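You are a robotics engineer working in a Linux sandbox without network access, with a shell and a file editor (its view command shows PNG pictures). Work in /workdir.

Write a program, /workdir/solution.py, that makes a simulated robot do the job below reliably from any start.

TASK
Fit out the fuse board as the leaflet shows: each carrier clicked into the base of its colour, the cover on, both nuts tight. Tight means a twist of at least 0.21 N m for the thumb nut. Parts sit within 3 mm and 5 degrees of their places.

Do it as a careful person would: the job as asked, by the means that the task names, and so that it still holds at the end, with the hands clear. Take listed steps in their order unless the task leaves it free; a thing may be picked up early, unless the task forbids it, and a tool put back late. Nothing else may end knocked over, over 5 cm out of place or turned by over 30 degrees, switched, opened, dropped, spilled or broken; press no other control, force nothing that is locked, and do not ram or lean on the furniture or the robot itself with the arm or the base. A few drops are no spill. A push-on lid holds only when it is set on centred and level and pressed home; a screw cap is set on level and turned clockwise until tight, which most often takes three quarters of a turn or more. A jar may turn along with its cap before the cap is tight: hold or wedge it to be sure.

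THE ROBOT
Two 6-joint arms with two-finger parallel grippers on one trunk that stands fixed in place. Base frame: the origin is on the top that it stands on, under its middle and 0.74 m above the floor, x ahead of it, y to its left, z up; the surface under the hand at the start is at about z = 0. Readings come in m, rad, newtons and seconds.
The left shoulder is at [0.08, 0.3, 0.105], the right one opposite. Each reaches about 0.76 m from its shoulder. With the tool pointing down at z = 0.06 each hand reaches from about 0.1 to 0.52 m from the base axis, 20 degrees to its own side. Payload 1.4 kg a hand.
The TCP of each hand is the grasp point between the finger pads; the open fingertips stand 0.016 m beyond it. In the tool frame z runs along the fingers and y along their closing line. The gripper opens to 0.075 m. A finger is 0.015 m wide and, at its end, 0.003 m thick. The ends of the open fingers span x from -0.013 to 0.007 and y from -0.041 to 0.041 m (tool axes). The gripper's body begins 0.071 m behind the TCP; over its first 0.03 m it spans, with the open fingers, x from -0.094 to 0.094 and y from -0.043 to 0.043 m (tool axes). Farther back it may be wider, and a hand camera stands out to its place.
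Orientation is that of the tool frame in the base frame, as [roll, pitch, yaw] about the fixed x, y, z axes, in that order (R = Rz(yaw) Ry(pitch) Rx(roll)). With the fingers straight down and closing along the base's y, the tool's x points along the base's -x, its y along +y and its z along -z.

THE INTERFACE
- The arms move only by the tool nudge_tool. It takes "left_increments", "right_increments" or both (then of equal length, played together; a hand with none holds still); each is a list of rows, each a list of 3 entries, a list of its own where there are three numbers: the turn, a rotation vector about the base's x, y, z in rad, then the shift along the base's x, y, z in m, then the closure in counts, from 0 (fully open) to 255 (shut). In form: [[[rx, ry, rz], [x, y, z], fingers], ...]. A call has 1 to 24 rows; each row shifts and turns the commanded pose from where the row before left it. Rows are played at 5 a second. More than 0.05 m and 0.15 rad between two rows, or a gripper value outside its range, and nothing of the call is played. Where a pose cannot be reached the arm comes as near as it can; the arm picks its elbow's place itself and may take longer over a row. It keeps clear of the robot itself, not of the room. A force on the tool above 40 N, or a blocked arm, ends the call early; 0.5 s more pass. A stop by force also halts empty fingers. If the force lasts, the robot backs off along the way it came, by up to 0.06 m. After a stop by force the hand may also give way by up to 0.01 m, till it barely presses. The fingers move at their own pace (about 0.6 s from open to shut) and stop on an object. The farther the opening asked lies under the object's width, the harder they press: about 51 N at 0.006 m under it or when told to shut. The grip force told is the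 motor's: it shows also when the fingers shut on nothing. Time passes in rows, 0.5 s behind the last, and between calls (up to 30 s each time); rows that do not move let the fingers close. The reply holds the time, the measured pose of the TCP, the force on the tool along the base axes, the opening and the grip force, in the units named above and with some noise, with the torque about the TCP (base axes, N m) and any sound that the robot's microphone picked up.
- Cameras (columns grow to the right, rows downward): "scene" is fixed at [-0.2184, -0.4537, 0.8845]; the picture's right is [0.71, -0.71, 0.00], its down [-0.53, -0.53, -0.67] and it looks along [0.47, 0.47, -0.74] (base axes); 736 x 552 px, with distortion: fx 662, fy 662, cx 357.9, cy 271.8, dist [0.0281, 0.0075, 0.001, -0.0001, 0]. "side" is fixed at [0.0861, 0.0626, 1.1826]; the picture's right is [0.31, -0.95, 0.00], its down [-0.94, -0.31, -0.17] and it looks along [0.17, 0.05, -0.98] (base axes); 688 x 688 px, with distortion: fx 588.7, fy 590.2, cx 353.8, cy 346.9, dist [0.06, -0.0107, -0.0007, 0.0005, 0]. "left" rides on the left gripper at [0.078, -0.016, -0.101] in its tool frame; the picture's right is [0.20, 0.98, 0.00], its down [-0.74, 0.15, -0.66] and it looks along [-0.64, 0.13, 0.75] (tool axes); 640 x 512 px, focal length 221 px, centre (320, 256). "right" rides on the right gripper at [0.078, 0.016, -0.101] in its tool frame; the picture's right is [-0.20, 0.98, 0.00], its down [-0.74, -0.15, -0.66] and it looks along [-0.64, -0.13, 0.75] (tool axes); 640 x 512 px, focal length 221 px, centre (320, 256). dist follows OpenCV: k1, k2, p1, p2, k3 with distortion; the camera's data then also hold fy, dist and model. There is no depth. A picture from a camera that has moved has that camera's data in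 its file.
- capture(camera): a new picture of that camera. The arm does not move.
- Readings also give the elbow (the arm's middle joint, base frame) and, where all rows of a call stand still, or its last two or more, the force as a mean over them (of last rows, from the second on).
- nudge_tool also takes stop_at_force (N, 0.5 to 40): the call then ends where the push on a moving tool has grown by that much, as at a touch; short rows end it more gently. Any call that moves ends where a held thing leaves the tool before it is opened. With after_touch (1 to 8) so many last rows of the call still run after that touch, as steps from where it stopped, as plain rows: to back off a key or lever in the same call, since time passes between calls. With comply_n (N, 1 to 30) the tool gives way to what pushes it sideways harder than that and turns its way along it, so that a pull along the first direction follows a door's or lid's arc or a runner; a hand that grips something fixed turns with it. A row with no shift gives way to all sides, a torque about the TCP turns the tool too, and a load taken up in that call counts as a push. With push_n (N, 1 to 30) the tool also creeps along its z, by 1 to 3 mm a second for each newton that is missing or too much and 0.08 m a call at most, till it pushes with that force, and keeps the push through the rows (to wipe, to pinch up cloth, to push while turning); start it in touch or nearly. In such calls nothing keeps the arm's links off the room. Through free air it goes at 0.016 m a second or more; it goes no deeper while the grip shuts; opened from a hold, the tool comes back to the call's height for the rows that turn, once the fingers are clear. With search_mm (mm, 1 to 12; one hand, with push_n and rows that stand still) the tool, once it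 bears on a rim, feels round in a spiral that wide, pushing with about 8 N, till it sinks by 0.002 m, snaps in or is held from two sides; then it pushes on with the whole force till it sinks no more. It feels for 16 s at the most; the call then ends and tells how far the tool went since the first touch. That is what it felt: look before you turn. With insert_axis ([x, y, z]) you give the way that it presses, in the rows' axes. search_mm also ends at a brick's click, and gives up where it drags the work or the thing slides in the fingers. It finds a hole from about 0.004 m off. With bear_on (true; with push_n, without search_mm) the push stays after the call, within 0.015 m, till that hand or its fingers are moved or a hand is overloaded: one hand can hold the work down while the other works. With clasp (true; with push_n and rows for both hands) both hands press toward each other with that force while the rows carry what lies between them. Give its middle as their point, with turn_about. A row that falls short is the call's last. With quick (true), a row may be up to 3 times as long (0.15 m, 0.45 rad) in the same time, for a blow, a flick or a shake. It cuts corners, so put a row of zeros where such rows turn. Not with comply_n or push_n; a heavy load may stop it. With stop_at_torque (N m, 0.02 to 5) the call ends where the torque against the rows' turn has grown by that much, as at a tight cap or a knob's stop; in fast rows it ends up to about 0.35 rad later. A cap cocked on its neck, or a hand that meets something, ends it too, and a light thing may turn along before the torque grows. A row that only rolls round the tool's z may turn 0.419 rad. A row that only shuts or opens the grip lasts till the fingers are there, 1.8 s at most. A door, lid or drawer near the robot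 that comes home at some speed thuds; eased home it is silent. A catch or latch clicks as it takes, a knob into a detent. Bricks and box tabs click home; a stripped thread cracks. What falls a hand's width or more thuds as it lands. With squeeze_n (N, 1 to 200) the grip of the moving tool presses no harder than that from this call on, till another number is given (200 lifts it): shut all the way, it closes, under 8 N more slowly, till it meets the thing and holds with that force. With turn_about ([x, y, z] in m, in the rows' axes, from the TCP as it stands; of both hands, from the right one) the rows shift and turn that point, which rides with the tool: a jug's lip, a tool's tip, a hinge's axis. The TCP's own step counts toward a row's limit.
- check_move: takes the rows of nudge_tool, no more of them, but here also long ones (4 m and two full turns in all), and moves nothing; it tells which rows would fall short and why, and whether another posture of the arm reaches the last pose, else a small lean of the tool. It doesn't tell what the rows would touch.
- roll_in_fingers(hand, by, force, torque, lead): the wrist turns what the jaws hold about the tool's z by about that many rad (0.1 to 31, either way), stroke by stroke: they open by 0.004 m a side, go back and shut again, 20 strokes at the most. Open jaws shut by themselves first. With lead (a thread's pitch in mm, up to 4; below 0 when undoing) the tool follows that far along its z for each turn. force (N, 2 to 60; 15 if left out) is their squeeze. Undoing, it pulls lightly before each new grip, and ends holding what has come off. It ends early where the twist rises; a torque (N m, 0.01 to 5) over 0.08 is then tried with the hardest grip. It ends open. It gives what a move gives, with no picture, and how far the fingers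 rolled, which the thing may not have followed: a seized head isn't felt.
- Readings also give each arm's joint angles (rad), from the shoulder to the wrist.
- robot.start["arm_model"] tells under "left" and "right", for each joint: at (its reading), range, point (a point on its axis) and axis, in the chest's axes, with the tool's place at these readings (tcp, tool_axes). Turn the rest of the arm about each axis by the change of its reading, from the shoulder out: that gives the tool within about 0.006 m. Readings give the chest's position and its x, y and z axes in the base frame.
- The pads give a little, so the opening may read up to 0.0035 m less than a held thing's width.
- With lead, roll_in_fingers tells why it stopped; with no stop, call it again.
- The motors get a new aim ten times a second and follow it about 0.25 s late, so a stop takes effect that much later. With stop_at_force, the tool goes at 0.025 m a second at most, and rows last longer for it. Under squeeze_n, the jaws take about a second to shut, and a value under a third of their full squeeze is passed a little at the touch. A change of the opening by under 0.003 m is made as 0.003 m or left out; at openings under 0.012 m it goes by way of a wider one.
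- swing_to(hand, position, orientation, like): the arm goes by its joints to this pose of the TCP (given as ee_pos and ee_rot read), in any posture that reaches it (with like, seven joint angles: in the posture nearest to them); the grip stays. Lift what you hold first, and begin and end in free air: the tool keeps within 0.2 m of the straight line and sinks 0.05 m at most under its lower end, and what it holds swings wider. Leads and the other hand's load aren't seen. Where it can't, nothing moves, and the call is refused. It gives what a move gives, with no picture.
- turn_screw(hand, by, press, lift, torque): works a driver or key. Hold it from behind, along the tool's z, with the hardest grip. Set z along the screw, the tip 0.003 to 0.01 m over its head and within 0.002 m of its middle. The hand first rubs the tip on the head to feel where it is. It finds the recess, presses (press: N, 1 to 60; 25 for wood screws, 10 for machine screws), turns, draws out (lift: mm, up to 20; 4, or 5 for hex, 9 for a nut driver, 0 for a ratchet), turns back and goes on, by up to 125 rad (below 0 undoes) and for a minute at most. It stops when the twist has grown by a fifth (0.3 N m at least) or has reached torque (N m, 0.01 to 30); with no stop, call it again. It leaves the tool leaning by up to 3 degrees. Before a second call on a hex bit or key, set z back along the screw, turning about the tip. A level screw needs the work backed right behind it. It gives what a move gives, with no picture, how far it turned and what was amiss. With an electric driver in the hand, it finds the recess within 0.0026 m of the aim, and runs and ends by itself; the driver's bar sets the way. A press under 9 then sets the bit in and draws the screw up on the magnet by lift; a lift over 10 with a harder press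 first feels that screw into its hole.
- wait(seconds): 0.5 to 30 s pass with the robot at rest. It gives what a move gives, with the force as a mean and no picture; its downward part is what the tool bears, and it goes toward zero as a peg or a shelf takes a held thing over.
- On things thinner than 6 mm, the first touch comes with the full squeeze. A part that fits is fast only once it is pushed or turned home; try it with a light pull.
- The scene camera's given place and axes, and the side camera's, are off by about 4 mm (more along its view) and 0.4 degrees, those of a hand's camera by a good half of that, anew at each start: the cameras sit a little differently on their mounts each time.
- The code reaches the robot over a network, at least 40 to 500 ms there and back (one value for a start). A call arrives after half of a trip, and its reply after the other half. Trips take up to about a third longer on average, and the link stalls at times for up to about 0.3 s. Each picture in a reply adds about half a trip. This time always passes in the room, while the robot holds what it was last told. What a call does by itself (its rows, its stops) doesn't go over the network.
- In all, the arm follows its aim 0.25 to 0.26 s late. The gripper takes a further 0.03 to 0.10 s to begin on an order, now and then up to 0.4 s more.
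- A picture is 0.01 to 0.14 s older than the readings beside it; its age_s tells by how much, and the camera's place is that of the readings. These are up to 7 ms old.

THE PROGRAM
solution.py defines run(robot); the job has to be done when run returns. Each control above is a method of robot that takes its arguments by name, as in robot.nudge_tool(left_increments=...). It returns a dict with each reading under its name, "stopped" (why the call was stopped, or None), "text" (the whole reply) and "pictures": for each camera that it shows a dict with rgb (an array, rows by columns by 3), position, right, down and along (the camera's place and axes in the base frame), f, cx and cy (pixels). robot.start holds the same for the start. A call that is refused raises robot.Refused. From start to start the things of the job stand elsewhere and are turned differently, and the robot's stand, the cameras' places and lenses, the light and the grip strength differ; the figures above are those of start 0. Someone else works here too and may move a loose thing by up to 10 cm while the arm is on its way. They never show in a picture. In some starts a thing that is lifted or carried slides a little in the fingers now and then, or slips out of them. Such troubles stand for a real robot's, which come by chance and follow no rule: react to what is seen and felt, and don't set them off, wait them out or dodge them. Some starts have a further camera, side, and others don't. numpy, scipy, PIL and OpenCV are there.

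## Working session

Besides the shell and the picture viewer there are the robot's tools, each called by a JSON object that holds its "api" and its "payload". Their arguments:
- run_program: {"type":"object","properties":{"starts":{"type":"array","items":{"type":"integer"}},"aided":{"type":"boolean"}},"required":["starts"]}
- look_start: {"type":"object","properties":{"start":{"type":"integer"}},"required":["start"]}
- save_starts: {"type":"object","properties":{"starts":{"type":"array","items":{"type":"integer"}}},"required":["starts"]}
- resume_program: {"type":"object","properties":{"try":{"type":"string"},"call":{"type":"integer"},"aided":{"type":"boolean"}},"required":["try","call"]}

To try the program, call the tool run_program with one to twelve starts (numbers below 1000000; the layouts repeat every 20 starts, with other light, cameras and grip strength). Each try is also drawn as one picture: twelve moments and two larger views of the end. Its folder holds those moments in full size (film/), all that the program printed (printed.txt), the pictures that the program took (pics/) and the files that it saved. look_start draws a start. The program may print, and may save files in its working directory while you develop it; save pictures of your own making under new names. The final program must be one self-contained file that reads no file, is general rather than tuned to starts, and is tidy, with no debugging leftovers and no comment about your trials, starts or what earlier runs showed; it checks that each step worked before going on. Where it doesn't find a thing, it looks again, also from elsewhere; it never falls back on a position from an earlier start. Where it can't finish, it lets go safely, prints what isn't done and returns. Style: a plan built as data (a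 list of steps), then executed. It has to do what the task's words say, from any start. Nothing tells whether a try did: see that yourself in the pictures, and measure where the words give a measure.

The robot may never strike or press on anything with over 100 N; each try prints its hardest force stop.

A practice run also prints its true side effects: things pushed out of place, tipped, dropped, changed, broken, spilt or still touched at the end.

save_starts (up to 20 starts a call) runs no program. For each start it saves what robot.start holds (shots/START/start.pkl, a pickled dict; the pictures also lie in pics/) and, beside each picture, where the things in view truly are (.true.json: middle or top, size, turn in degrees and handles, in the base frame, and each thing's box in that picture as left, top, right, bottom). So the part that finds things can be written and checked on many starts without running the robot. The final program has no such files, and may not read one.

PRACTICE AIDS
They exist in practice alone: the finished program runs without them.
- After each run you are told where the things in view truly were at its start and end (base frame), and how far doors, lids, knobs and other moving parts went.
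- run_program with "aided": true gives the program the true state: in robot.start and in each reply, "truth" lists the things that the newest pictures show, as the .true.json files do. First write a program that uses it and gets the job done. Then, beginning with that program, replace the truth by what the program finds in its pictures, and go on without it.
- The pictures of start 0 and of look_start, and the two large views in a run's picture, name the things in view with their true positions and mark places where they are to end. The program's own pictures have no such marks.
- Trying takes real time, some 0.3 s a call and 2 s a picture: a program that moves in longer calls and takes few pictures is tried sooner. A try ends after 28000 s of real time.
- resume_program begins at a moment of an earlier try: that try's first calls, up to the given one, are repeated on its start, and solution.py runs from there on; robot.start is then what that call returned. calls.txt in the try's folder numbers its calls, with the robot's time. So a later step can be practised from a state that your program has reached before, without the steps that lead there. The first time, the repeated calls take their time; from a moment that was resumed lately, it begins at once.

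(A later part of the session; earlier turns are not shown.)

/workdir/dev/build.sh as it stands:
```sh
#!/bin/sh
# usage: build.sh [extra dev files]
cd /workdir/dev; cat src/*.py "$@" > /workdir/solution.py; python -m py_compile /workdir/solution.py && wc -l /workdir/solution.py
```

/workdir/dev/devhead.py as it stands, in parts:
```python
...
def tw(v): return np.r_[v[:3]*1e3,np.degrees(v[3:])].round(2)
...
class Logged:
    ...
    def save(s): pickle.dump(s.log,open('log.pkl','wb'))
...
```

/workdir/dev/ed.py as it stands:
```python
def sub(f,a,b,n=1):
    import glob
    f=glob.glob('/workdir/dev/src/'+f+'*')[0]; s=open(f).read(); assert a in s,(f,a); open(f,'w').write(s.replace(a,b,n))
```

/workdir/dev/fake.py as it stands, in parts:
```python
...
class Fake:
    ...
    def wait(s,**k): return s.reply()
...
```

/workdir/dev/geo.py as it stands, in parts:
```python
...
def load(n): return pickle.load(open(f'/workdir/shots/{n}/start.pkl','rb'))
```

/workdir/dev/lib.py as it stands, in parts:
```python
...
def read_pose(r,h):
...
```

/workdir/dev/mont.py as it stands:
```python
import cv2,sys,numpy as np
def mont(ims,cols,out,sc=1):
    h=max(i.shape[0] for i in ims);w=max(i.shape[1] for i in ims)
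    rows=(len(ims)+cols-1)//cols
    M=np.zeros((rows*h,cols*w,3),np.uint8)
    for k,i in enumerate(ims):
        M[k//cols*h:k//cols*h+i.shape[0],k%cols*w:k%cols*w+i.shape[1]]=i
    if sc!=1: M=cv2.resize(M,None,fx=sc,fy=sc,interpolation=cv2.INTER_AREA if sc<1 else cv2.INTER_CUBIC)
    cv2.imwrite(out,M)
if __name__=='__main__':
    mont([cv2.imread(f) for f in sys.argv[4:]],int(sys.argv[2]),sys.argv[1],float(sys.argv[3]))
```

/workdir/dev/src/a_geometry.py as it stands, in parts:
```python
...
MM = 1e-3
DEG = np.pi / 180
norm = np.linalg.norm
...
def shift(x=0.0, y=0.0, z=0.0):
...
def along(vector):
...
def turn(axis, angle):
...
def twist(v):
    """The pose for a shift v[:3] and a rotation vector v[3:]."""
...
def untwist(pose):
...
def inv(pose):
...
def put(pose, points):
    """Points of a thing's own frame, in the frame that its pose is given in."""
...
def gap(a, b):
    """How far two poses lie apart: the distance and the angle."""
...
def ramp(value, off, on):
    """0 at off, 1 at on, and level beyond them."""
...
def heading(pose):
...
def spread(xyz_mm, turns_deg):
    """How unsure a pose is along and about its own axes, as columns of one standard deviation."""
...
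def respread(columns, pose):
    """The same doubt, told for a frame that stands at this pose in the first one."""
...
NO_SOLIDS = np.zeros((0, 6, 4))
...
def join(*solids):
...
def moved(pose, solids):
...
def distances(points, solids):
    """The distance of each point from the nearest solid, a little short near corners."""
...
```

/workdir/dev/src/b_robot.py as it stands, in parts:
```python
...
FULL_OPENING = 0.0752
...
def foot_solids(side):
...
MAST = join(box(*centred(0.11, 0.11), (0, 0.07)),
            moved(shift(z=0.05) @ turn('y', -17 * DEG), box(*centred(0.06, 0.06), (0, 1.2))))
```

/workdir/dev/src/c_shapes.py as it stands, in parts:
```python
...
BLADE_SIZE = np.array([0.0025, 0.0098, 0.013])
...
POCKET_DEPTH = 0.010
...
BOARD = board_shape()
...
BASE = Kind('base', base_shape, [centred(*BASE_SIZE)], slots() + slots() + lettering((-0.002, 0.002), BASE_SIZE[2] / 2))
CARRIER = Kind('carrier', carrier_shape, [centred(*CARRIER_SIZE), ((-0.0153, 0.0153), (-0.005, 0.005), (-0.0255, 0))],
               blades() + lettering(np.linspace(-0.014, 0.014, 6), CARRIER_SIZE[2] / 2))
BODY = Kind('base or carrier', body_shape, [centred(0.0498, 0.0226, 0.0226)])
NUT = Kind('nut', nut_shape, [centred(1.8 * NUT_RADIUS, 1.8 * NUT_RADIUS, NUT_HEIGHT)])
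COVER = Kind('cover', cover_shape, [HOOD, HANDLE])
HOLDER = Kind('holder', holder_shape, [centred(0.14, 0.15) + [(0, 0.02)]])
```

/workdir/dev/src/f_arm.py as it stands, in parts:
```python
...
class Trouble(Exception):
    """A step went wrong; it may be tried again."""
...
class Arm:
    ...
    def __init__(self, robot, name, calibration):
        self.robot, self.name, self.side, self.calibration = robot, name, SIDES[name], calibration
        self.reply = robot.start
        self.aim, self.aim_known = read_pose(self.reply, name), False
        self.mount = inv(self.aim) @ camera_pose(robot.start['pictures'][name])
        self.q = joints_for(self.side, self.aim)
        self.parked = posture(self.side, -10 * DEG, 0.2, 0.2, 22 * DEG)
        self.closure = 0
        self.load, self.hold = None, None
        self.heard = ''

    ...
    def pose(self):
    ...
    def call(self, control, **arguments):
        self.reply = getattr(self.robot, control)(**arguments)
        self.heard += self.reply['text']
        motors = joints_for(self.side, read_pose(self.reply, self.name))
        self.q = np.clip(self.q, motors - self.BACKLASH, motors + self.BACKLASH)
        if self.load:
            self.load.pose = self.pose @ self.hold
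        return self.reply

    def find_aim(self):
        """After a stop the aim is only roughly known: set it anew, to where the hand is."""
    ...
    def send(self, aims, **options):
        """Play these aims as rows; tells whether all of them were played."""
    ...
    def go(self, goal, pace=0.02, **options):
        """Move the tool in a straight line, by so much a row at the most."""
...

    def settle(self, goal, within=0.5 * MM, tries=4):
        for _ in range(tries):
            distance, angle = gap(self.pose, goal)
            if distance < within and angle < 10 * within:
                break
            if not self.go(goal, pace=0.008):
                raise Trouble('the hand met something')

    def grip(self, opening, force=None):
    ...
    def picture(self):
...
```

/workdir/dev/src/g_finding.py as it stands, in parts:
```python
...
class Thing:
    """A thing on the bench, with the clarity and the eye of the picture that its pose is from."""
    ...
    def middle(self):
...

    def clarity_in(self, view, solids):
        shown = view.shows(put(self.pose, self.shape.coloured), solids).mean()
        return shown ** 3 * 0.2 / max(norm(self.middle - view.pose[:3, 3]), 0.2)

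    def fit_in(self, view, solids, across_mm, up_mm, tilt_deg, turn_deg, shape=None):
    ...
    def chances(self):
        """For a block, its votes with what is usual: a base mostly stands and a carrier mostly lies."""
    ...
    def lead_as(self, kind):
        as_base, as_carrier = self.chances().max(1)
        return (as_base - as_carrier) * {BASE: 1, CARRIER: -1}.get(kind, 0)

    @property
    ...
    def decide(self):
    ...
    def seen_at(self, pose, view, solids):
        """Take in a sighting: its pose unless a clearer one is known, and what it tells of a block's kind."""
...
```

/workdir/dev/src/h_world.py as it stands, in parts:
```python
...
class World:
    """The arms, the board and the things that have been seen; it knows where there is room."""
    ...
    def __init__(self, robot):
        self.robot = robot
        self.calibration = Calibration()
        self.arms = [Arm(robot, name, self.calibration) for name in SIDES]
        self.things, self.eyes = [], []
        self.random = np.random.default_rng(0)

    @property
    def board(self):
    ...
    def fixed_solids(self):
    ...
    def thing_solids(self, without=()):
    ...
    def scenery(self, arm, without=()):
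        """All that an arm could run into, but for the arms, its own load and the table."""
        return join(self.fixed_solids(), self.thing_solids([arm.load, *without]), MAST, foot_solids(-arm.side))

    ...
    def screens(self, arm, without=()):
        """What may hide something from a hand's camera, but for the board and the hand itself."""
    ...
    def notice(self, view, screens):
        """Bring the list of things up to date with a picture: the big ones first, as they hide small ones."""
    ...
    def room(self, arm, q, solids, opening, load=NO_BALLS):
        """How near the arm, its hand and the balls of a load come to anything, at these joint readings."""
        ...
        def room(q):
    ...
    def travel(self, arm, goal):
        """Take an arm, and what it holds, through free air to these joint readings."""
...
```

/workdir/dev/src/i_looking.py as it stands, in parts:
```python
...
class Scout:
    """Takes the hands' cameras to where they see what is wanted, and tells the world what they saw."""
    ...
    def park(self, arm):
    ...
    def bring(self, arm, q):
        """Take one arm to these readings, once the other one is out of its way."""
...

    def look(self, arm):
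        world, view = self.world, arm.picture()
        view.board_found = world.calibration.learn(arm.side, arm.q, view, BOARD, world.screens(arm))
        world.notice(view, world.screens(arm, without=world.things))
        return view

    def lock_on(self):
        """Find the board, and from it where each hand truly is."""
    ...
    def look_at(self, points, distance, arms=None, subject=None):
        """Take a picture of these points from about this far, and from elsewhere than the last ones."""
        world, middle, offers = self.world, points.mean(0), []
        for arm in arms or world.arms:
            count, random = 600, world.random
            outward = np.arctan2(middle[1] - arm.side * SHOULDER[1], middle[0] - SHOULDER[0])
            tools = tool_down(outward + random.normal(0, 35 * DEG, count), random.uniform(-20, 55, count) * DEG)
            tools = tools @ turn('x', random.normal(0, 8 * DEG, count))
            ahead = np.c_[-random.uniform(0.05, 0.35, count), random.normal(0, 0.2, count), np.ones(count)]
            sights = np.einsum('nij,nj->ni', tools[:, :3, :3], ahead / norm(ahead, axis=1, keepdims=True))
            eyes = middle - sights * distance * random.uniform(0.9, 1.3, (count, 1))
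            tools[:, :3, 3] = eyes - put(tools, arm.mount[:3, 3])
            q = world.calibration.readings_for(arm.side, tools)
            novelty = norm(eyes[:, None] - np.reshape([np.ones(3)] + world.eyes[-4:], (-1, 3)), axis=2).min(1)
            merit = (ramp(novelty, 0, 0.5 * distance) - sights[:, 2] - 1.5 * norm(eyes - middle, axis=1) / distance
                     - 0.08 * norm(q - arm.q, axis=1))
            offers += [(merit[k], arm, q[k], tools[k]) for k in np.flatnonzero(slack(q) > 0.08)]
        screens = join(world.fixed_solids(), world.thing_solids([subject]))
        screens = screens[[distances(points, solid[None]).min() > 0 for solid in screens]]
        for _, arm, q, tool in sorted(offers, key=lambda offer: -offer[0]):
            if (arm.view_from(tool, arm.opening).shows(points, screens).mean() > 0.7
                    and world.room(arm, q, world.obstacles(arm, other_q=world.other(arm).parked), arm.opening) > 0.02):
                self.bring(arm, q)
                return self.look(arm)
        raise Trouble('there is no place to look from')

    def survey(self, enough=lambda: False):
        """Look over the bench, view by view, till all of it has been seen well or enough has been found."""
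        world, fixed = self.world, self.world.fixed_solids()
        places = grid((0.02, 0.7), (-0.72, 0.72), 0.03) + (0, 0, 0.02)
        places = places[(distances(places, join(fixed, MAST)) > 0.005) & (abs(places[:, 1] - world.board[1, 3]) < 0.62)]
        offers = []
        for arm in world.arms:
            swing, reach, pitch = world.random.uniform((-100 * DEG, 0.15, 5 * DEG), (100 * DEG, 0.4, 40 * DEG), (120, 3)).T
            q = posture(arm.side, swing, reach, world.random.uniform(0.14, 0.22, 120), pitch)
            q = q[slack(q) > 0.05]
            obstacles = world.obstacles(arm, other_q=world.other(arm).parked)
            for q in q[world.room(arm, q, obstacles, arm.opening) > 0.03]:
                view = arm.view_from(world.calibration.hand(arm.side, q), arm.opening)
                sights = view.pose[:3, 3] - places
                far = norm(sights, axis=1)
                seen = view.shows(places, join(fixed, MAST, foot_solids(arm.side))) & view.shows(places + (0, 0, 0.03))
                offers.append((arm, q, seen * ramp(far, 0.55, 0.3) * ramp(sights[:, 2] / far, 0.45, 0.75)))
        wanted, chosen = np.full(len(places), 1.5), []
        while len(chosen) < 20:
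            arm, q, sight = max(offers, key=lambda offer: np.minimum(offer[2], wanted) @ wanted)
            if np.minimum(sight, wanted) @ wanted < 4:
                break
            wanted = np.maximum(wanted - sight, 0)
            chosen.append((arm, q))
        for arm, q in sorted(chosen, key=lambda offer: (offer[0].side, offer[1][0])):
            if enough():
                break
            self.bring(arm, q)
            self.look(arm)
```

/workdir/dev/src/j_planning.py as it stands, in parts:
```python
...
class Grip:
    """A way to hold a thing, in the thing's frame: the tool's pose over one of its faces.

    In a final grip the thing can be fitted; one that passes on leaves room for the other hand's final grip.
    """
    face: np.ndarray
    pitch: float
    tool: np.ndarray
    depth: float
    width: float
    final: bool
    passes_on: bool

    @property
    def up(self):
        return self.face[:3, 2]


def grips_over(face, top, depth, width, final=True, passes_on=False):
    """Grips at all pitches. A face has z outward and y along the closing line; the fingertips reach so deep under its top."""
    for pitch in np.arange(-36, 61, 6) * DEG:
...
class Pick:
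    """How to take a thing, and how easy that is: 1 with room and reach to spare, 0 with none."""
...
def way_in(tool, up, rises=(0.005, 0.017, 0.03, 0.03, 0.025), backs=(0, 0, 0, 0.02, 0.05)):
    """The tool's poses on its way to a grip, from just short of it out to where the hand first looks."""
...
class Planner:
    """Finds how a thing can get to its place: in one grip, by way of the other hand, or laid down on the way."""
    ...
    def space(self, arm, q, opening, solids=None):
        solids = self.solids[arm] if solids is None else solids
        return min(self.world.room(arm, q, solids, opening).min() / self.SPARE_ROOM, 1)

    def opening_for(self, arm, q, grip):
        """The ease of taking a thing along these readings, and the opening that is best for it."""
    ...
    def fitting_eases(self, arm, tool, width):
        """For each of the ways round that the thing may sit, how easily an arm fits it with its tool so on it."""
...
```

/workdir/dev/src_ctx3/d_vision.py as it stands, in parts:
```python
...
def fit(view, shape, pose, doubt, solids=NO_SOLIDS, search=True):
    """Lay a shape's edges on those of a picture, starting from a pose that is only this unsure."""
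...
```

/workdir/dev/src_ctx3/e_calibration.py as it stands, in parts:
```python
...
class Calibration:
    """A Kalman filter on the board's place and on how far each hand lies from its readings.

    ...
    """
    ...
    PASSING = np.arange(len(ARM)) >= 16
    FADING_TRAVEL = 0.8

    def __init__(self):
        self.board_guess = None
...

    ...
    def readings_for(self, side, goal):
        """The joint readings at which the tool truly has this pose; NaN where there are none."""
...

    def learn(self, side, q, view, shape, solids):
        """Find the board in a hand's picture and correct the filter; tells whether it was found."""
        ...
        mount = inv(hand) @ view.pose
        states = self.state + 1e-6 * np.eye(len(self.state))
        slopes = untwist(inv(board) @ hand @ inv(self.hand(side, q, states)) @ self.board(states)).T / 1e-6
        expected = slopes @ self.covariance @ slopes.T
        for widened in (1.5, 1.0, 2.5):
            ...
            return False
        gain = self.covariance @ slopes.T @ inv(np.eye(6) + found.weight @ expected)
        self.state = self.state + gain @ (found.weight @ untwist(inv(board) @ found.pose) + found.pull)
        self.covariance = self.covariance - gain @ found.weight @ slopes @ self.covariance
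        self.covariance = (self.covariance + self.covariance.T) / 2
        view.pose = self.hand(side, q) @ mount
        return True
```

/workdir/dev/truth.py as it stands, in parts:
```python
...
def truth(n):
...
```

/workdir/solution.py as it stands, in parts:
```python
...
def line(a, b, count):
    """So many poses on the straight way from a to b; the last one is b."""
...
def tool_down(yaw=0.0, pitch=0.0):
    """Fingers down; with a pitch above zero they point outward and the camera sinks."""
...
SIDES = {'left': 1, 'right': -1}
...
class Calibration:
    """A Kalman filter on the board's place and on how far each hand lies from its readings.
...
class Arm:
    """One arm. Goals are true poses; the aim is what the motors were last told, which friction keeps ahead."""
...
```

```bash
cd /workdir/dev && python - <<'E'
from ed import sub
sub('j_',"""        return min(self.world.room(arm, q, solids, opening).min() / self.SPARE_ROOM, 1)""",
"""        return ramp(self.world.room(arm, q, solids, opening).min(), -0.003, self.SPARE_ROOM)""")
sub('e_','''    def learn(self, side, q, view, shape, solids):''','''    def nudged(self):
        """The state with each entry in turn a little greater, for finding slopes."""
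        return self.state + self.NUDGE * np.eye(len(self.state))

    def correct(self, slopes, weight, pull):
        """Take in a measurement that has these slopes, given as its normal equations."""
        gain = self.covariance @ slopes.T @ inv(np.eye(len(pull)) + weight @ slopes @ self.covariance @ slopes.T)
        self.state = self.state + gain @ pull
        self.covariance = self.covariance - gain @ weight @ slopes @ self.covariance
        self.covariance = (self.covariance + self.covariance.T) / 2

    def learn_level(self, side, q, point):
        """A point that was seen here may lie on the bench; if that is likely, correct the filter by it."""
        seen, noise = put(inv(self.hand(side, q)), point), 2 * MM
        slopes = (put(self.hand(side, q, self.nudged()), seen)[None, :, 2] - point[2]) / self.NUDGE
        if point[2] ** 2 < 2.5 ** 2 * (slopes @ self.covariance @ slopes.T + noise ** 2):
            self.correct(slopes, np.eye(1) / noise ** 2, -point[2:] / noise ** 2)

    def learn(self, side, q, view, shape, solids):''')
sub('e_',"""        states = self.state + 1e-6 * np.eye(len(self.state))
        slopes = untwist(inv(board) @ hand @ inv(self.hand(side, q, states)) @ self.board(states)).T / 1e-6
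""","""        slopes = untwist(inv(board) @ hand @ inv(self.hand(side, q, self.nudged())) @ self.board(self.nudged())).T / self.NUDGE
""")
sub('e_',"""        gain = self.covariance @ slopes.T @ inv(np.eye(6) + found.weight @ expected)
        self.state = self.state + gain @ (found.weight @ untwist(inv(board) @ found.pose) + found.pull)
        self.covariance = self.covariance - gain @ found.weight @ slopes @ self.covariance
        self.covariance = (self.covariance + self.covariance.T) / 2
""","""        self.correct(slopes, found.weight, found.weight @ untwist(inv(board) @ found.pose) + found.pull)
""")
sub('e_',"    FADING_TRAVEL = 0.8\n","    FADING_TRAVEL = 0.8\n    NUDGE = 1e-6\n")
sub('f_',"""        if self.load:
            self.load.pose = self.pose @ self.hold
        return self.reply
""","""        self.carry_load()
        return self.reply

    def carry_load(self):
        if self.load:
            self.load.pose = self.pose @ self.hold
""")
sub('f_',"""        self.load, self.hold = None, None
""","""        self.load = self.hold = self.held_by = None
""")
sub('f_','''    def settle(self, goal''','''    def move(self, goal, pace=0.02, **options):
        """Go in a straight line where nothing should be in the way."""
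        if not self.go(goal, pace, **options):
            raise Trouble(f'the {self.name} hand was stopped')

    def settle(self, goal''')
sub('f_',"""            if not self.go(goal, pace=0.008):
                raise Trouble('the hand met something')
""","""            self.move(goal, pace=0.008)
""")
sub('i_','''    def look(self, arm):
        world, view = self.world, arm.picture()
        view.board_found = world.calibration.learn(arm.side, arm.q, view, BOARD, world.screens(arm))
        world.notice(view, world.screens(arm, without=world.things))
        return view
''','''    def glance(self, arm):
        """Take a picture and, if it shows the board, learn from it where the hand is."""
        world, view = self.world, arm.picture()
        view.board_found = world.calibration.learn(arm.side, arm.q, view, BOARD, world.screens(arm))
        arm.carry_load()
        return view

    def look(self, arm):
        view = self.glance(arm)
        self.world.notice(view, self.world.screens(arm, without=self.world.things))
        return view

    def hiding(self, arm, thing):
        """All that may hide a thing from a hand's camera, but for the hand itself."""
        return join(self.world.screens(arm, without=[thing]), moved(self.world.board, BOARD.solids))

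    def inspect(self, arm, thing):
        """From close by, find just how a loose thing lies (it may stand on its blades or lean), and what is around it."""
        world, view = self.world, self.glance(arm)
        solids, ray = self.hiding(arm, thing), thing.middle - view.pose[:3, 3]
        shape = (BODY if thing.is_block else thing.kind).shape(thing.colour)
        fits = [(replace(thing, pose=along(ray * rise / ray[2]) @ thing.pose).fit_in(view, solids, 6, 5, tilt, 5, shape), doubt)
                for rise, tilt, doubt in ((0, 2, 0), (0.012, 2, 0.04), (-0.012, 2, 0.04), (0.003, 9, 0.06))]
        found = max(fits, key=lambda offer: offer[0].support + 0.3 * offer[0].colour - offer[1])[0]
        if convincing(found, thing.kind):
            if abs(found.pose[2, 3] - thing.pose[2, 3]) > 0.008:
                thing.votes = np.zeros((2, 4))
            thing.clarity = 0
            thing.seen_at(found.pose, view, solids)
            self.locate(view, thing, solids)
            if abs(thing.pose[2, :3]).max() > np.cos(5 * DEG):
                hand = arm.pose
                world.calibration.learn_level(arm.side, arm.q, thing.foot)
                thing.pose, view.pose = arm.pose @ inv(hand) @ [thing.pose, view.pose]
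            thing.clarity, thing.loose = 1.3, False
        seen, _ = not thing.loose, world.notice(view, world.screens(arm, without=world.things))
        thing.loose = True
        if not seen:
            thing.clarity *= 0.5
            raise Trouble(f'the {thing} is not where it was')

    def locate(self, view, thing, solids, mm=2.0, degrees=1.5):
        """Refine the pose of a thing that is known about this well; tells whether the picture shows it there."""
        found = thing.fit_in(view, solids, mm, mm, degrees, degrees)
        if convincing(found, thing.kind):
            thing.pose = found.pose
        return found.colour > 0.4

    def measure_hold(self, arm, view):
        """See how the load sits in the fingers: it can have slid along them, but not across."""
        thing, grip = arm.load, arm.held_by
        hold = twist(untwist(arm.hold @ grip.tool) * (1, 0, 1, 0, 1, 0)) @ inv(grip.tool)
        for widened in (1, 2.5):
            doubt = spread((3 * widened, 1.5, 3 * widened), (0.8, 3 * widened, 0.8))
            found = fit(view, thing.shape, arm.pose @ hold, respread(doubt, hold), self.hiding(arm, thing))
            if convincing(found, thing.kind):
                arm.hold = inv(arm.pose) @ found.pose
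                return arm.carry_load()
        raise Trouble(f'the {thing} is not seen in the hand')

    def find(self, kind, colour):
        """The loose thing of this kind and colour; if none is known for sure, the bench is looked over again."""
        def alike():
            return [thing for thing in self.world.things if thing.loose and thing.colour == colour]

        def enough():
            return len(alike()) > (kind is BASE) or any(thing.lead_as(kind) > 8 for thing in alike())

        for _ in range(3):
            if not enough():
                self.survey(enough)
        if not alike():
            raise Trouble(f'no {colour} {kind.name} was found')
        best = max(alike(), key=lambda thing: thing.lead_as(kind) + thing.clarity)
        for thing in alike():
            if thing.is_block:
                thing.taken_for = kind if thing is best else None
                thing.decide()
        return best
''')
sub('i_',"""        world, fixed = self.world, self.world.fixed_solids()
""","""        world, fixed = self.world, self.world.fixed_solids()
        for arm in world.arms:
            self.park(arm)
            arm.grip(0.004)
""")
sub('g_','''    def clarity_in(self''','''    @property
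    def foot(self):
        """The point under its origin at the level of its lowest face."""
        level = turn('z', 0) @ twist(np.r_[0, 0, 0, np.cross(self.up, (0, 0, 1))]) @ self.pose
        return self.pose[:3, 3] + (0, 0, (self.kind.points @ level[2, :3]).min())

    def clarity_in(self''')
sub('g_','''        level = turn('z', 0) @ twist(np.r_[0, 0, 0, np.cross(self.up, (0, 0, 1))]) @ self.pose
        return self.pose[:3, 3] + (0, 0, (self.kind.points @ level[2, :3]).min())
''','''        return self.pose[:3, 3] + (0, 0, (self.kind.points @ self.pose[2, :3].round()).min())
''')
sub('g_',"""        as_base, as_carrier = self.chances().max(1)
        return (as_base - as_carrier) * {BASE: 1, CARRIER: -1}.get(kind, 0)
""","""        as_base, as_carrier = self.chances().max(1)
        return (as_base - as_carrier) * {BASE: 1, CARRIER: -1}.get(kind, 0)
""")
sub('h_',"""        self.things, self.eyes = [], []
""","""        self.things, self.eyes = [], []
        self.unseen = self.BEFORE_LOOKING[:1]
""")
sub('h_',"""        return join(self.fixed_solids(), self.thing_solids([arm.load, *without]), MAST, foot_solids(-arm.side))""",
"""        return join(self.fixed_solids(), self.unseen, self.thing_solids([arm.load, *without]), MAST, foot_solids(-arm.side))""")
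sub('i_',"""            self.bring(arm, q)
            self.look(arm)
""","""            self.bring(arm, q)
            self.look(arm)
        world.unseen = NO_SOLIDS
""")
E
cat > src/k_handling.py <<'E'


# ---------------------------------------------------------------------------- taking things and laying them down

class Hands:
    """Takes things, passes them from hand to hand and lays them down."""
    TOUCH = 15

    def __init__(self, world, scout):
        self.world, self.scout = world, scout
        self.mishaps = []

    def readings(self, arm, tool):
        return self.world.calibration.readings_for(arm.side, tool)

    def fetch(self, step):
        """Get the step's thing into a hand that can fit it, and tell which."""
        for _ in range(4):
            thing = self.scout.find(step.kind, step.colour)
            pick = Planner(self.world, thing, step, self.mishaps).pick()
            if pick.ease < Planner.LEAST:
                self.make_room(thing)
            elif self.pick_up(thing, pick, lambda: self.scout.find(step.kind, step.colour) is thing):
                if isinstance(pick.then, HandOver):
                    return self.hand_over(pick.arm, pick.then)
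                if pick.then is None:
                    return pick.arm
                self.put_down(pick.arm, pick.then.pose)
        raise Trouble(f'{step.name} could not be taken')

    def make_room(self, thing):
        """There is no way to take a thing: move its nearest neighbour that can be moved, or else look again."""
        near = [(distances(thing.middle, other.solids), other) for other in self.world.things
                if other.loose and other.kind in GRIPS and other is not thing]
        for distance, other in sorted(near, key=first):
            pick = Planner(self.world, other, mishaps=self.mishaps).pick() if distance < 0.07 else Pick(0)
            if pick.ease >= Planner.LEAST:
                return self.pick_up(other, pick) and self.put_down(pick.arm, pick.then.pose)
        self.mishaps.clear()
        self.scout.look_at(thing.middle[None], 0.22, subject=thing)

    def pick_up(self, thing, pick, still_wanted=lambda: True):
        """Take a thing off the bench; no use trying, and so False, if a close look shows that the plan was wrong."""
        arm, grip, planned = pick.arm, pick.grip, (thing.kind, thing.pose)
        way = way_in(grip.tool, grip.up)
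        self.mishaps.append((arm, thing.pose @ way[0]))
        self.scout.bring(arm, self.readings(arm, thing.pose @ way[-1]))
        arm.grip(pick.opening)
        self.scout.inspect(arm, thing)
        planner = Planner(self.world, thing)
        q, reach = planner.reach(arm, thing.pose @ way)
        space, opening = planner.opening_for(arm, q, grip) if reach > 0 else (0, None)
        if not still_wanted() or thing.kind is not planned[0] or gap(planned[1], thing.pose)[1] > 0.4 or space < pick.ease / 3:
            self.mishaps.pop()
            return False
        arm.grip(opening)
        self.close_in(arm, thing, grip)
        arm.move(shift(z=0.03) @ arm.pose, pace=0.01)
        self.scout.measure_hold(arm, self.scout.glance(arm))
        self.mishaps.pop()
        return True

    def close_in(self, arm, thing, grip):
        """From where the hand first looks, bring the fingers round a thing and shut them."""
        arm.move(thing.pose @ along(0.028 * grip.up) @ grip.tool, pace=0.012)
        hand = arm.pose
        view = self.scout.glance(arm)
        thing.pose = arm.pose @ inv(hand) @ thing.pose
        if not self.scout.locate(view, thing, self.scout.hiding(arm, thing)):
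            raise Trouble(f'the {thing} is not where it was')
        goal = thing.pose @ grip.tool
        arm.settle(thing.pose @ along(0.024 * grip.up) @ grip.tool, 1.5 * MM, 2)
        arm.move(goal, pace=0.006, stop_at_force=self.TOUCH)
        arm.settle(goal, 1.5 * MM, 2)
        if gap(arm.pose, goal)[0] > 0.006:
            raise Trouble(f'the fingers do not get round the {thing}')
        arm.grip(0)
        if abs(arm.opening + 0.001 - grip.width) > 0.004:
            arm.grip(min(grip.width + 0.012, FULL_OPENING))
            raise Trouble(f'the fingers did not shut on the {thing}')
        arm.load, arm.hold, arm.held_by, thing.loose = thing, inv(arm.pose) @ thing.pose, grip, False

    def hand_over(self, giver, plan):
        world, thing, taker, grip = self.world, giver.load, plan.pick.arm, plan.pick.grip
        self.scout.bring(giver, self.readings(giver, plan.pose @ inv(giver.hold)))
        self.scout.measure_hold(giver, self.scout.glance(giver))
        giver.settle(plan.pose @ inv(giver.hold), 3 * MM, 1)
        taker.grip(plan.pick.opening)
        world.travel(taker, self.readings(taker, thing.pose @ way_in(grip.tool, grip.up)[-1]))
        view = self.scout.glance(taker)
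        if not self.scout.locate(view, thing, self.scout.hiding(taker, thing), 6, 2.5):
            raise Trouble(f'the {thing} is not seen in the other hand')
        self.close_in(taker, thing, grip)
        self.let_go(giver, 0.02)
        giver.move(giver.pose @ shift(z=-0.05), pace=0.012)
        self.scout.measure_hold(taker, self.scout.glance(taker))
        return taker

    def let_go(self, arm, by):
        width, arm.load = arm.held_by.width, None
        arm.grip(min(width + by, FULL_OPENING))

    def put_down(self, arm, pose):
        thing = arm.load
        self.scout.bring(arm, self.readings(arm, shift(z=0.04) @ pose @ inv(arm.hold)))
        self.scout.measure_hold(arm, self.scout.glance(arm))
        arm.go(shift(z=-0.002) @ pose @ inv(arm.hold), pace=0.006, stop_at_force=self.TOUCH)
        arm.find_aim()
        self.let_go(arm, 0.012)
        thing.pose, thing.loose, thing.clarity = pose, True, 1.0
        arm.move(shift(z=0.04) @ arm.pose, pace=0.012)
E
cat > src/l_fitting.py <<'E'


# ---------------------------------------------------------------------------- fitting things to the board

class Fitter:
    """Sets held things into their places on the board."""

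    def __init__(self, world, scout, hands):
        self.world, self.scout, self.hands = world, scout, hands

    def tool_for(self, arm, place, height=0.0):
        """The tool's pose with its load this high over a place on the board."""
        return self.world.board @ shift(z=height) @ place @ inv(arm.hold)

    def sight(self, arm):
        """One picture gives both the board and the load."""
        view = self.scout.glance(arm)
        self.scout.measure_hold(arm, view)
        return view

    def hover(self, arm, step):
        """Bring the load over its place, the way round that suits the arm, and tell that place."""
        eases = Planner(self.world, arm.load, step).fitting_eases(arm, inv(arm.hold), arm.held_by.width)
        if eases.max() < Planner.LEAST:
            raise Trouble(f'{step.name} cannot be fitted as it is held')
        place = step.place @ step.turns[eases.argmax()]
        self.scout.bring(arm, self.hands.readings(arm, self.tool_for(arm, place, step.hover)))
        self.sight(arm)
        return place

    def line_up(self, arm, place, height):
        """Hold the load just over its place."""
        arm.settle(self.tool_for(arm, place, height + 0.003), 1 * MM, 2)
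        self.sight(arm)
        arm.settle(self.tool_for(arm, place, height))

    def offset(self, thing, place):
        """How far a thing is from a place on the board: across, above, and by which angle."""
        off = inv(self.world.board @ place) @ thing.pose
        return norm(off[:2, 3]), off[2, 3], gap(np.eye(4), off)[1]

    def plug(self, arm, step):
        thing, place = arm.load, self.hover(arm, step)
        self.line_up(arm, place, {BASE: POCKET_DEPTH, CARRIER: BLADE_SIZE[2]}[thing.kind] + 0.003)
        arm.heard = ''
        arm.send([arm.aim] * 3, push_n={BASE: 15, CARRIER: 30}[thing.kind], search_mm=4, insert_axis=[0, 0, -1])
        arm.find_aim()
        self.sight(arm)
        self.hands.let_go(arm, 0.005)
        thing.pose = self.world.board @ place
        arm.move(shift(z=0.03) @ arm.pose, pace=0.008)
        view = self.scout.glance(arm)
        self.scout.locate(view, thing, self.scout.hiding(arm, thing), 3, 3)
        across, above, angle = self.offset(thing, place)
        if max(across, above) > 0.003 or angle > 5 * DEG:
            thing.loose = True
            raise Trouble(f'{step.name} is not seated')
        thing.pose = self.world.board @ place
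E
cat > s2.py <<'E'

import traceback
def spy(cls,name,fmt):
    f=getattr(cls,name)
    def g(s,*a,**k):
        r=f(s,*a,**k); print(' ',name,fmt(s,r,*a),flush=True); return r
    setattr(cls,name,g)
def truth_near(W,thing):
    T=RB.truth['things'] if isinstance(RB.truth,dict) else RB.truth
    if not T: return ''
    t=min(T,key=lambda t:norm(np.array(t['centre'])-thing.pose[:3,3])); return '%s %s y%s t%s'%(t['name'][-5:],t['centre'],t['yaw'],t['tilt'])
def dsc(p): return '%s%s%d:%.2f'%(p.arm.name[0],'s' if p.grip.final else 'e' if p.grip.width>.04 else 'x',round(p.grip.pitch/DEG),p.ease) if p.arm else 'NONE'
_conv=convincing; LAST=[None]
def convincing(f,k): LAST[0]=f; return _conv(f,k)
fq=lambda:'s%.2f c%.2f n%d'%(LAST[0].support,LAST[0].colour,LAST[0].count)
cap=lambda:'#%d'%sum(l[0]=='capture' for l in RB.log)
spy(Planner,'pick',lambda s,r:'%s %s %s %s'%(s.thing,s.thing.pose[:3,3].round(3),dsc(r),type(r.then).__name__))
spy(Scout,'locate',lambda s,r,v,t,*a:'%s bf%d %s %s %s'%(cap(),v.board_found,fq(),t.pose[:3,3].round(4),truth_near(s.world,t)))
spy(Scout,'measure_hold',lambda s,r,a,v:'%s bf%d %s hold %s w%.1f  board-rel %s %s'%(cap(),v.board_found,fq(),tw(untwist(a.hold@a.held_by.tool)),a.opening*1e3,(put(inv(s.world.board),a.load.pose[:3,3])*1e3).round(1),truth_near(s.world,a.load)))
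spy(Fitter,'offset',lambda s,r,*a:'%.1f %.1f %.1f'%(r[0]*1e3,r[1]*1e3,r[2]/DEG))
def run(robot):
    global RB
    RB=rb=Logged(robot)
    try:
        W=World(rb); S=Scout(W); H=Hands(W,S); F=Fitter(W,S,H)
        S.lock_on(); S.survey(); print('board',W.board[:2,3],heading(W.board)/DEG,rb.last['t'],[str(t) for t in W.things])
        for st in [PLAN[i] for i in (0,1,2,6,7,8)]:
            print('==',st.name,rb.last['t'],rb.n); F.plug(H.fetch(st),st)
    except Exception: print(traceback.format_exc())
    finally: rb.save()
E
./build.sh devhead.py s2.py
```

```text
1962 /workdir/solution.py
```

{"api": "run_program", "payload": {"starts": [0], "aided": true}}

```text
start 0: the program ran to its end; ended at 241 s after 126 calls; force stops 0; side effects: none; picture: runs/010_start0/film.png
truly, at the start (base frame, m): fuse base middle [0.328, 0.2, 0.012], turned -174.0 degrees; fuse base middle [0.317, 0.031, 0.012], turned 106.0 degrees; fuse base middle [0.258, 0.14, 0.012], turned 115.0 degrees; fuse base middle [0.465, 0.286, 0.012], turned 13.0 degrees; fuse base middle [0.227, 0.194, 0.012], turned 94.0 degrees; fuse base middle [0.263, 0.279, 0.012], turned 80.0 degrees; fuse cover middle [0.346, 0.507, 0.032], turned 164.0 degrees; fuse carrier middle [0.189, -0.115, 0.011], turned 2.0 degrees; fuse carrier middle [0.313, -0.052, 0.011], turned -38.0 degrees; fuse carrier middle [0.225, -0.043, 0.011], turned 3.0 degrees; fuse carrier middle [0.184, 0.104, 0.011], turned 55.0 degrees; fuse carrier middle [0.354, -0.403, 0.011], turned 87.0 degrees; fuse carrier middle [0.139, -0.042, 0.011], turned -41.0 degrees; thumb nut middle [0.191, -0.318, 0.008], turned 20.0 degrees; thumb nut middle [0.121, -0.183, 0.008], turned 101.0 degrees; carrier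 holder middle [0.375, -0.235, 0.01], turned -90.0 degrees
truly, at the end (base frame, m): fuse base middle [0.483, 0.147, 0.044], turned -90.0 degrees; fuse base middle [0.48, 0.108, 0.049], turned 90.0 degrees; fuse base middle [0.258, 0.14, 0.012], turned 115.0 degrees; fuse base middle [0.465, 0.286, 0.012], turned 13.0 degrees; fuse base middle [0.227, 0.194, 0.012], turned 94.0 degrees; fuse base middle [0.263, 0.279, 0.012], turned 80.0 degrees; fuse cover middle [0.346, 0.507, 0.032], turned 164.0 degrees; fuse carrier middle [0.189, -0.115, 0.011], turned 2.0 degrees; fuse carrier middle [0.313, -0.052, 0.011], turned -38.0 degrees; fuse carrier middle [0.225, -0.043, 0.011], turned 3.0 degrees; fuse carrier middle [0.184, 0.104, 0.011], turned 55.0 degrees; fuse carrier middle [0.354, -0.403, 0.011], turned 87.0 degrees; fuse carrier middle [0.139, -0.042, 0.011], turned -41.0 degrees; thumb nut middle [0.191, -0.318, 0.008], turned 20.0 degrees; thumb nut middle [0.121, -0.183, 0.008], turned 101.0 degrees; leaflet middle [0.668, 0.072, 0.133], turned -91.0 degrees
129.8 66
  pick red base [0.333 0.203 0.012] ls42:0.60 NoneType
  locate #28 bf1 s0.93 c0.96 n74 [0.3329 0.2007 0.0102]  base [0.328, 0.2, 0.012] y-174.0 t0
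  locate #29 bf1 s0.91 c0.98 n98 [0.3331 0.2018 0.0107]  base [0.328, 0.2, 0.012] y-174.0 t0
  measure_hold #30 bf1 s0.73 c0.98 n84 hold [-2.18  0.46  5.37 -0.31  9.36 -0.68] w21.2  board-rel [-152.6  147.4   36.5]  base [0.329, 0.201, 0.042] y-174.0 t0
  measure_hold #31 bf1 s0.75 c0.98 n89 hold [-0.78  0.55  2.77  0.48 10.35 -0.65] w21.2  board-rel [-8.1 95.3 75.7]  base [0.473, 0.145, 0.08] y-92.0 t8
  measure_hold #32 bf1 s0.77 c0.61 n93 hold [-0.28  0.01 -3.36  0.49 -1.04 -0.34] w21.2  board-rel [-3.2 98.2 60.6]  base [0.48, 0.148, 0.06] y-91.0 t9
   [92 187s] the left tool went since the first touch: [-0.0017, 0.0026, 0.0009]
  measure_hold #33 bf1 s0.60 c0.58 n67 hold [ 5.01 -1.8  -6.84 -0.43 -0.62  0.11] w21.2  board-rel [-6.6 96.5 45.7]  base [0.483, 0.148, 0.046] y-91.0 t6
  locate #34 bf1 s0.87 c0.97 n74 [0.4882 0.1517 0.0435]  base [0.483, 0.147, 0.044] y-90.0 t0
  offset 0.8 -0.5 0.4
== the white base 190.8 97
  pick white base [0.323 0.041 0.018] ls18:0.97 NoneType
  locate #35 bf1 s0.94 c0.97 n76 [0.3249 0.0348 0.01  ]  base [0.317, 0.031, 0.012] y106.0 t0
  locate #36 bf1 s0.92 c0.98 n101 [0.3249 0.0349 0.0103]  base [0.317, 0.031, 0.012] y106.0 t0
  measure_hold #37 bf1 s0.85 c0.96 n93 hold [-0.09  0.1  -0.22  1.07  0.34  0.04] w20.9  board-rel [-165.9  -19.5   37.9]  base [0.316, 0.03, 0.039] y106.0 t0
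  measure_hold #38 bf1 s0.85 c0.92 n93 hold [-0.38  0.22  0.2   0.93  0.19 -0.22] w20.9  board-rel [ 2.1 56.5 79.4]  base [0.484, 0.107, 0.081] y91.0 t0
  measure_hold #39 bf1 s0.89 c0.91 n91 hold [-0.63  0.22  0.55  0.71  0.03  0.02] w20.9  board-rel [ 0.7 59.8 59.3]  base [0.482, 0.11, 0.061] y90.0 t1
   [121 237s] the left tool went since the first touch: [-0.0008, -0.0001, 0.0013]
  measure_hold #40 bf1 s0.90 c0.93 n80 hold [-0.13 -0.01 -0.27  0.49  0.82  0.09] w20.9  board-rel [-2.4 59.6 55.1]  base [0.479, 0.11, 0.056] y90.0 t5
  locate #41 bf1 s0.93 c0.98 n80 [0.4862 0.1138 0.0476]  base [0.48, 0.108, 0.049] y90.0 t12
  offset 2.2 3.6 11.6
Traceback (most recent call last):
  File "solution.py", line 1960, in run
    print('==',st.name,rb.last['t'],rb.n); F.plug(H.fetch(st),st)
                                           ~~~~~~^^^^^^^^^^^^^^^^
  File "solution.py", line 1874, in plug
    raise Trouble(f'{step.name} is not seated')
<run_path>.Trouble: the white base is not seated
```

```bash
cd /workdir/dev && cat > lg.py <<'E'
exec(open('lib.py').read())
def show(d,a,b,h):
    log=pickle.load(open(f'../runs/{d}/log.pkl','rb')); ref=None
    for i,(nm,k,r) in enumerate(log):
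        if a<=i<=b and 't' in r and h+'_ee_pos' in r:
            T=read_pose(r,h); ref=T if ref is None else ref; rows=k.get(h+'_increments')
            print(i,nm[:5],'%.1f'%r['t'],'cmd',(np.sum([x[1] for x in rows],0)*1e3).round(1) if rows else '', {x:y for x,y in k.items() if 'incr' not in x and nm=='nudge_tool'},'d',((T[:3,3]-ref[:3,3])*1e3).round(1),(Rotation.from_matrix(T[:3,:3]@ref[:3,:3].T).as_rotvec()/DEG).round(1),'F',np.round(r[h+'_contact_force'],0),'w%.1f'%(r[h+'_width']*1e3),r['stopped'] or '')
if sys.argv[0]=='lg.py': show(sys.argv[1],int(sys.argv[2]),int(sys.argv[3]),sys.argv[4])
E
python lg.py 010_start0 114 125 left; python lg.py 010_start0 88 96 left; ls ../runs/010_start0/pics | tail -14 | tr '\n' ' '; cat > pv.py <<'E'
# pv.py run first last [cols] [crop]: montage of captured pictures by capture number
import sys,glob,cv2
from mont import mont
fs=sorted(f for f in glob.glob(f'../runs/{sys.argv[1]}/pics/*.png') if not f.split('/')[-1].startswith('000'))
ns=[int(a) for a in sys.argv[2].split(',')]; x0,x1,y0,y1=[int(a) for a in sys.argv[5].split(',')] if len(sys.argv)>5 else (0,640,0,512)
mont([cv2.imread(fs[n-1])[y0:y1,x0:x1] for n in ns],int(sys.argv[3]),'o.png',float(sys.argv[4]))
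E
python pv.py 010_start0 30,31,32,37,39,40 3 1.5 230,450,170,370
```

```text
114 nudge 214.8 cmd [ -3.9   2.8 -12.1] {} d [0. 0. 0.] [0. 0. 0.] F [-1.  0. -1.] w20.9 
115 nudge 215.6 cmd [4.8 1.  4.3] {} d [2.8 0.6 2.5] [-0.  -0.6  0.7] F [ 1. -1. -2.] w20.9 
117 nudge 217.0 cmd [ -6.6  -4.9 -19.9] {} d [ 1.3 -2.4 -1.3] [-0.  -0.4  0.4] F [ 4. -2.  2.] w20.9 
118 nudge 217.8 cmd [-0.4 -0.4 17.1] {} d [-2.  -2.5 -1.7] [0.1 0.1 0.6] F [ 0. -1. -2.] w20.9 
119 nudge 218.6 cmd [  6.9   4.2 -11.3] {} d [ 4.3 -2.2  0.4] [-0.2 -0.8  0.5] F [-6.  3. -2.] w20.9 
120 nudge 219.3 cmd [-7.2  3.2  7.4] {} d [ 1.6  0.3 -1.3] [ 0.1 -0.2  0.9] F [ 5. -3.  0.] w20.9 
121 nudge 237.1 cmd [0. 0. 0.] {'push_n': 15, 'search_mm': 4, 'insert_axis': [0, 0, -1]} d [-2.   0.1 -5.5] [-1.2 -5.8  0.5] F [-1.  0.  8.] w20.9 
122 swing 237.9 cmd  {} d [-1.3  0.4 -3.9] [-1.2 -6.   0.6] F [-1.  1.  1.] w20.9 
124 nudge 239.8 cmd [0. 0. 0.] {'squeeze_n': 200} d [-1.8 -0.2 -4. ] [-1.1 -6.2  0.5] F [ 1. -0.  1.] w26.9 
125 nudge 241.2 cmd [-0.2 -0.1 39.8] {} d [-1.3  0.1 24.9] [-1.1 -6.   0.6] F [-0.  1. -1.] w26.9 
88 nudge 165.7 cmd [  5.2   4.2 -11.6] {} d [0. 0. 0.] [0. 0. 0.] F [-2.  1. -1.] w21.2 
89 nudge 166.6 cmd [ 3.   3.1 13.7] {} d [0.9 1.1 4.6] [ 0.6 -0.1  0.2] F [ 3. -2. -1.] w21.2 
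90 nudge 167.4 cmd [-2.3 -2.2 -5.4] {} d [ 1.4 -0.1  4. ] [ 0.  -0.2 -0.2] F [ 3. -2.  1.] w21.2 
91 nudge 168.3 cmd [-0.5 -3.2 -0. ] {} d [ 0.6 -2.   2.2] [ 0.1 -0.4  0.1] F [-0.  0. -1.] w21.2 
92 nudge 186.9 cmd [0. 0. 0.] {'push_n': 15, 'search_mm': 4, 'insert_axis': [0, 0, -1]} d [ 1.3  4.  -9.2] [-5.2 -6.  -0.9] F [-10.  -2.   9.] w21.2 
93 swing 187.7 cmd  {} d [ 1.1  2.4 -7.5] [-5.7 -6.1 -0.7] F [-1. -0.  3.] w21.2 
95 nudge 189.5 cmd [0. 0. 0.] {'squeeze_n': 200} d [ 1.1  0.2 -6.6] [-5.7 -6.2 -1. ] F [-1. -1.  0.] w26.9 
96 nudge 190.8 cmd [ 0.7 -2.4 39.6] {} d [ 0.1  1.7 21.4] [-5.8 -6.1 -1.1] F [ 0. -1. -3.] w27.1 
125_left.json 125_left.png 128_left.json 128_left.png 135_left.json 135_left.png 138_left.json 138_left.png 141_left.json 141_left.png 149_left.json 149_left.png 152_left.json 152_left.png 
```

View /workdir/dev/o.png

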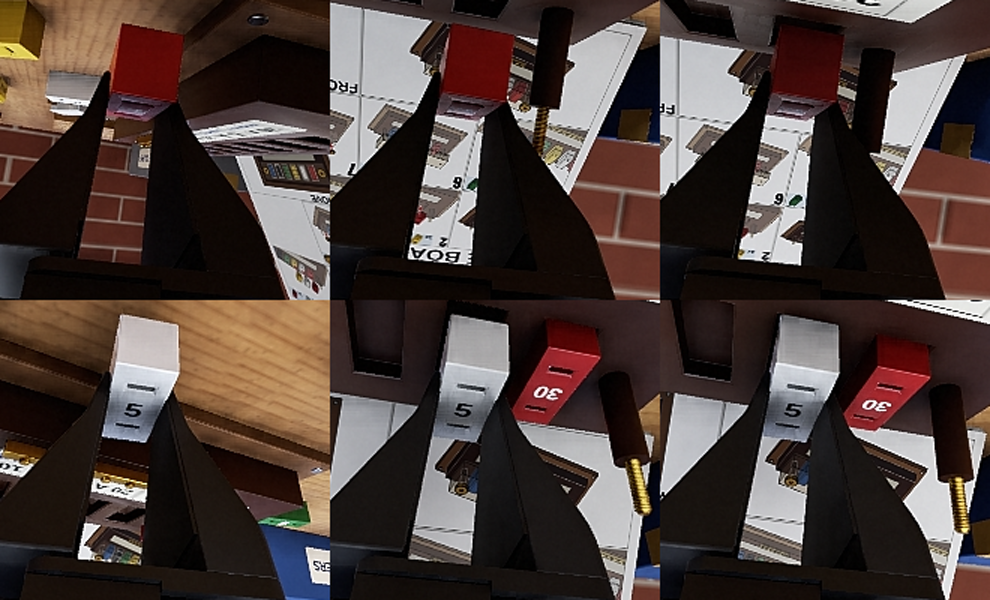

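```bash
cd /workdir/dev && sed -n '1,6p;120,160p' ../runs/010_start0/calls.txt | cut -c1-110 | awk 'NR<7||NR%6==0'; wc -l ../runs/010_start0/calls.txt; python - <<'E'
exec(open('lib.py').read())
log=pickle.load(open('../runs/010_start0/log.pkl','rb')); print(len(log)); print(log[121][2]['text']); print(list(log[121][2].keys()))
E
```

```text
1 1.2 s nudge_tool
2 2.0 s swing_to
3 4.8 s nudge_tool
4 6.0 s nudge_tool
5 6.7 s swing_to
6 9.5 s nudge_tool
125 241.2 s nudge_tool
126 ../runs/010_start0/calls.txt
127
t: 237.1
left_ee_pos: [0.474, 0.1116, 0.0688]
left_ee_rot: [-3.105, 0.387, -3.112]
left_contact_force: [-1.2, 0.0, 8.0]
left_mean force: [0.35, -0.44, 8.65]
left_ft_torque: [0.17, 0.11, 0.08]
left_width: 0.0209
left_gripper_force: 50.9
left_joint angles: [0.436, 0.536, 0.0, 1.367, 0.873, 1.709, 0.435]
left_elbow: [0.2, 0.2342, 0.3321]
right_ee_pos: [0.2551, -0.3348, 0.1989]
right_ee_rot: [3.13, 0.379, 2.948]
right_contact_force: [0.6, -0.3, 0.2]
right_mean force: [0.34, 0.09, 0.0]
right_ft_torque: [-0.01, -0.04, -0.02]
right_width: 0.0046
right_gripper_force: 0.0
right_joint angles: [-0.185, -0.408, 0.0, 1.85, 1.323, 1.56, 0.007]
right_elbow: [-0.0231, -0.2841, 0.3471]
left joints allow a turn about the tool's z of: [2.618, -1.571]
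the left tool went since the first touch: [-0.0008, -0.0001, 0.0013]
chest position: [-0.0002, 0.0001, 0.1052]
chest axes: [[1.0, 0.0, 0.0001], [0.0, 1.0, 0.0], [-0.0001, 0.0, 1.0]]
['stopped', 'text', 't', 'left_ee_pos', 'left_ee_rot', 'left_contact_force', 'left_mean force', 'left_ft_torque', 'left_width', 'left_gripper_force', 'left_joint angles', 'left_elbow', 'right_ee_pos', 'right_ee_rot', 'right_contact_force', 'right_mean force', 'right_ft_torque', 'right_width', 'right_gripper_force', 'right_joint angles', 'right_elbow', "left joints allow a turn about the tool's z of", 'the left tool went since the first touch', 'chest position', 'chest axes', 'truth', 'pictures']
```

```bash
cd /workdir/dev && cat >> devhead.py <<'E'

import traceback, base64
KINDS={k.name:k for k in (BASE,CARRIER,BODY,NUT,COVER,HOLDER)}
def checkpoint(W,rb,tag):
    C=W.calibration
    st=dict(tag=tag,start=rb.log[0][2] if not hasattr(rb,'start0') else rb.start0,n=rb.n,cal=(C.board_guess,C.state,C.covariance,C.posture),
      things=[{**vars(t),'kind':t.kind.name,'taken_for':t.taken_for and t.taken_for.name} for t in W.things],
      arms=[{**{k:v for k,v in vars(a).items() if k not in('robot','calibration','reply')},'load':a.load and W.things.index(a.load),'held_by':a.load and GRIPS[a.load.kind].index(a.held_by)} for a in W.arms])
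    pickle.dump(st,open('ck_%d.pkl'%rb.n,'wb')); print('== %s t=%.0f call %d'%(tag,rb.last['t'],rb.n),flush=True)
def restore(rb):
    st=pickle.loads(base64.b64decode(CK)); now=rb.start; rb.start0=st['start']; rb.n=st['n']
    rb.start={**st['start'],'pictures':{c:{**p,'rgb':np.zeros((512,640,3),np.uint8)} for c,p in st['start']['pictures'].items()}}
    W=World(rb); C=W.calibration; C.board_guess,C.state,C.covariance,C.posture=st['cal']; W.unseen=NO_SOLIDS
    W.things=[Thing(**{**t,'kind':KINDS[t['kind']],'taken_for':KINDS.get(t['taken_for'])}) for t in st['things']]
    for a,d in zip(W.arms,st['arms']):
        vars(a).update(d); a.reply=now if 'left_width' in now else rb.wait(seconds=.5)
        if d['load'] is not None: a.load=W.things[d['load']]; a.held_by=GRIPS[a.load.kind][d['held_by']]
    return W,st['tag']
E
cat > build.sh <<'E'
#!/bin/sh
# usage: [CK=run/ck_N.pkl] build.sh [extra dev files]
cd /workdir/dev; cat src/*.py "$@" > /workdir/solution.py
if [ $# -gt 0 ]; then if [ -n "$CK" ]; then echo "CK='$(base64 -w0 ../runs/$CK)'"; else echo "CK=None"; fi >> /workdir/solution.py; fi
python -m py_compile /workdir/solution.py && wc -l /workdir/solution.py
E
cat > s3.py <<'E'
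def run(robot):
    rb=Logged(robot); rec=[]
    try:
        C=Calibration(); r=rb.start
        rb.start={**r,'pictures':{h:dict(position=[0,0,0],right=[1,0,0],down=[0,1,0],along=[0,0,1]) for h in SIDES}}
        a=Arm(rb,'left',C); a.find_aim(); a.grip(0)
        for x,y,pitch in ((.425,.0,20),(.425,.12,40)):
            P=shift(x,y,.075)@tool_down(0,pitch*DEG); a.send([shift(z=.05)@a.aim]); a.send([shift(z=.05)@P,P])
            def at(*v):
                v=np.array(v+(0,)*(6-len(v)),float); T=P.copy(); T[:3,3]+=v[:3]*MM; T[:3,:3]=twist(np.r_[0,0,0,v[3:]*DEG])[:3,:3]@T[:3,:3]
                ok=a.send(list(line(a.aim,T,3))+[T]*4); r=a.reply; R=read_pose(r,'left'); rec.append((T,R,r['left_mean force'] if 'left_mean force' in r else r['left_contact_force'],r['left_ft_torque'],ok))
                print(v,ok,((R-P)[:3,3]*1e3).round(1),(Rotation.from_matrix(R[:3,:3]@P[:3,:3].T).as_rotvec()/DEG).round(1),np.round(rec[-1][2],1),r['left_ft_torque'])
                a.find_aim()
            for v in [(0,0,-10),(0,0,-20),(0,0,-30),(0,0,-45),(0,0,-60),(0,10,-60),(0,-10,-60),(10,0,-60),(-10,0,-60),(0,0,-60,4,0,0),(0,0,-60,0,4,0),(0,0,-60,0,0,6),(0,0,-75,0,4,0),(0,0,-40),(0,0,0)]: at(*v)
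    except Exception: print(traceback.format_exc())
    finally: rb.save(); pickle.dump(rec,open('rec.pkl','wb'))
E
./build.sh devhead.py s3.py
```

```text
1967 /workdir/solution.py
```

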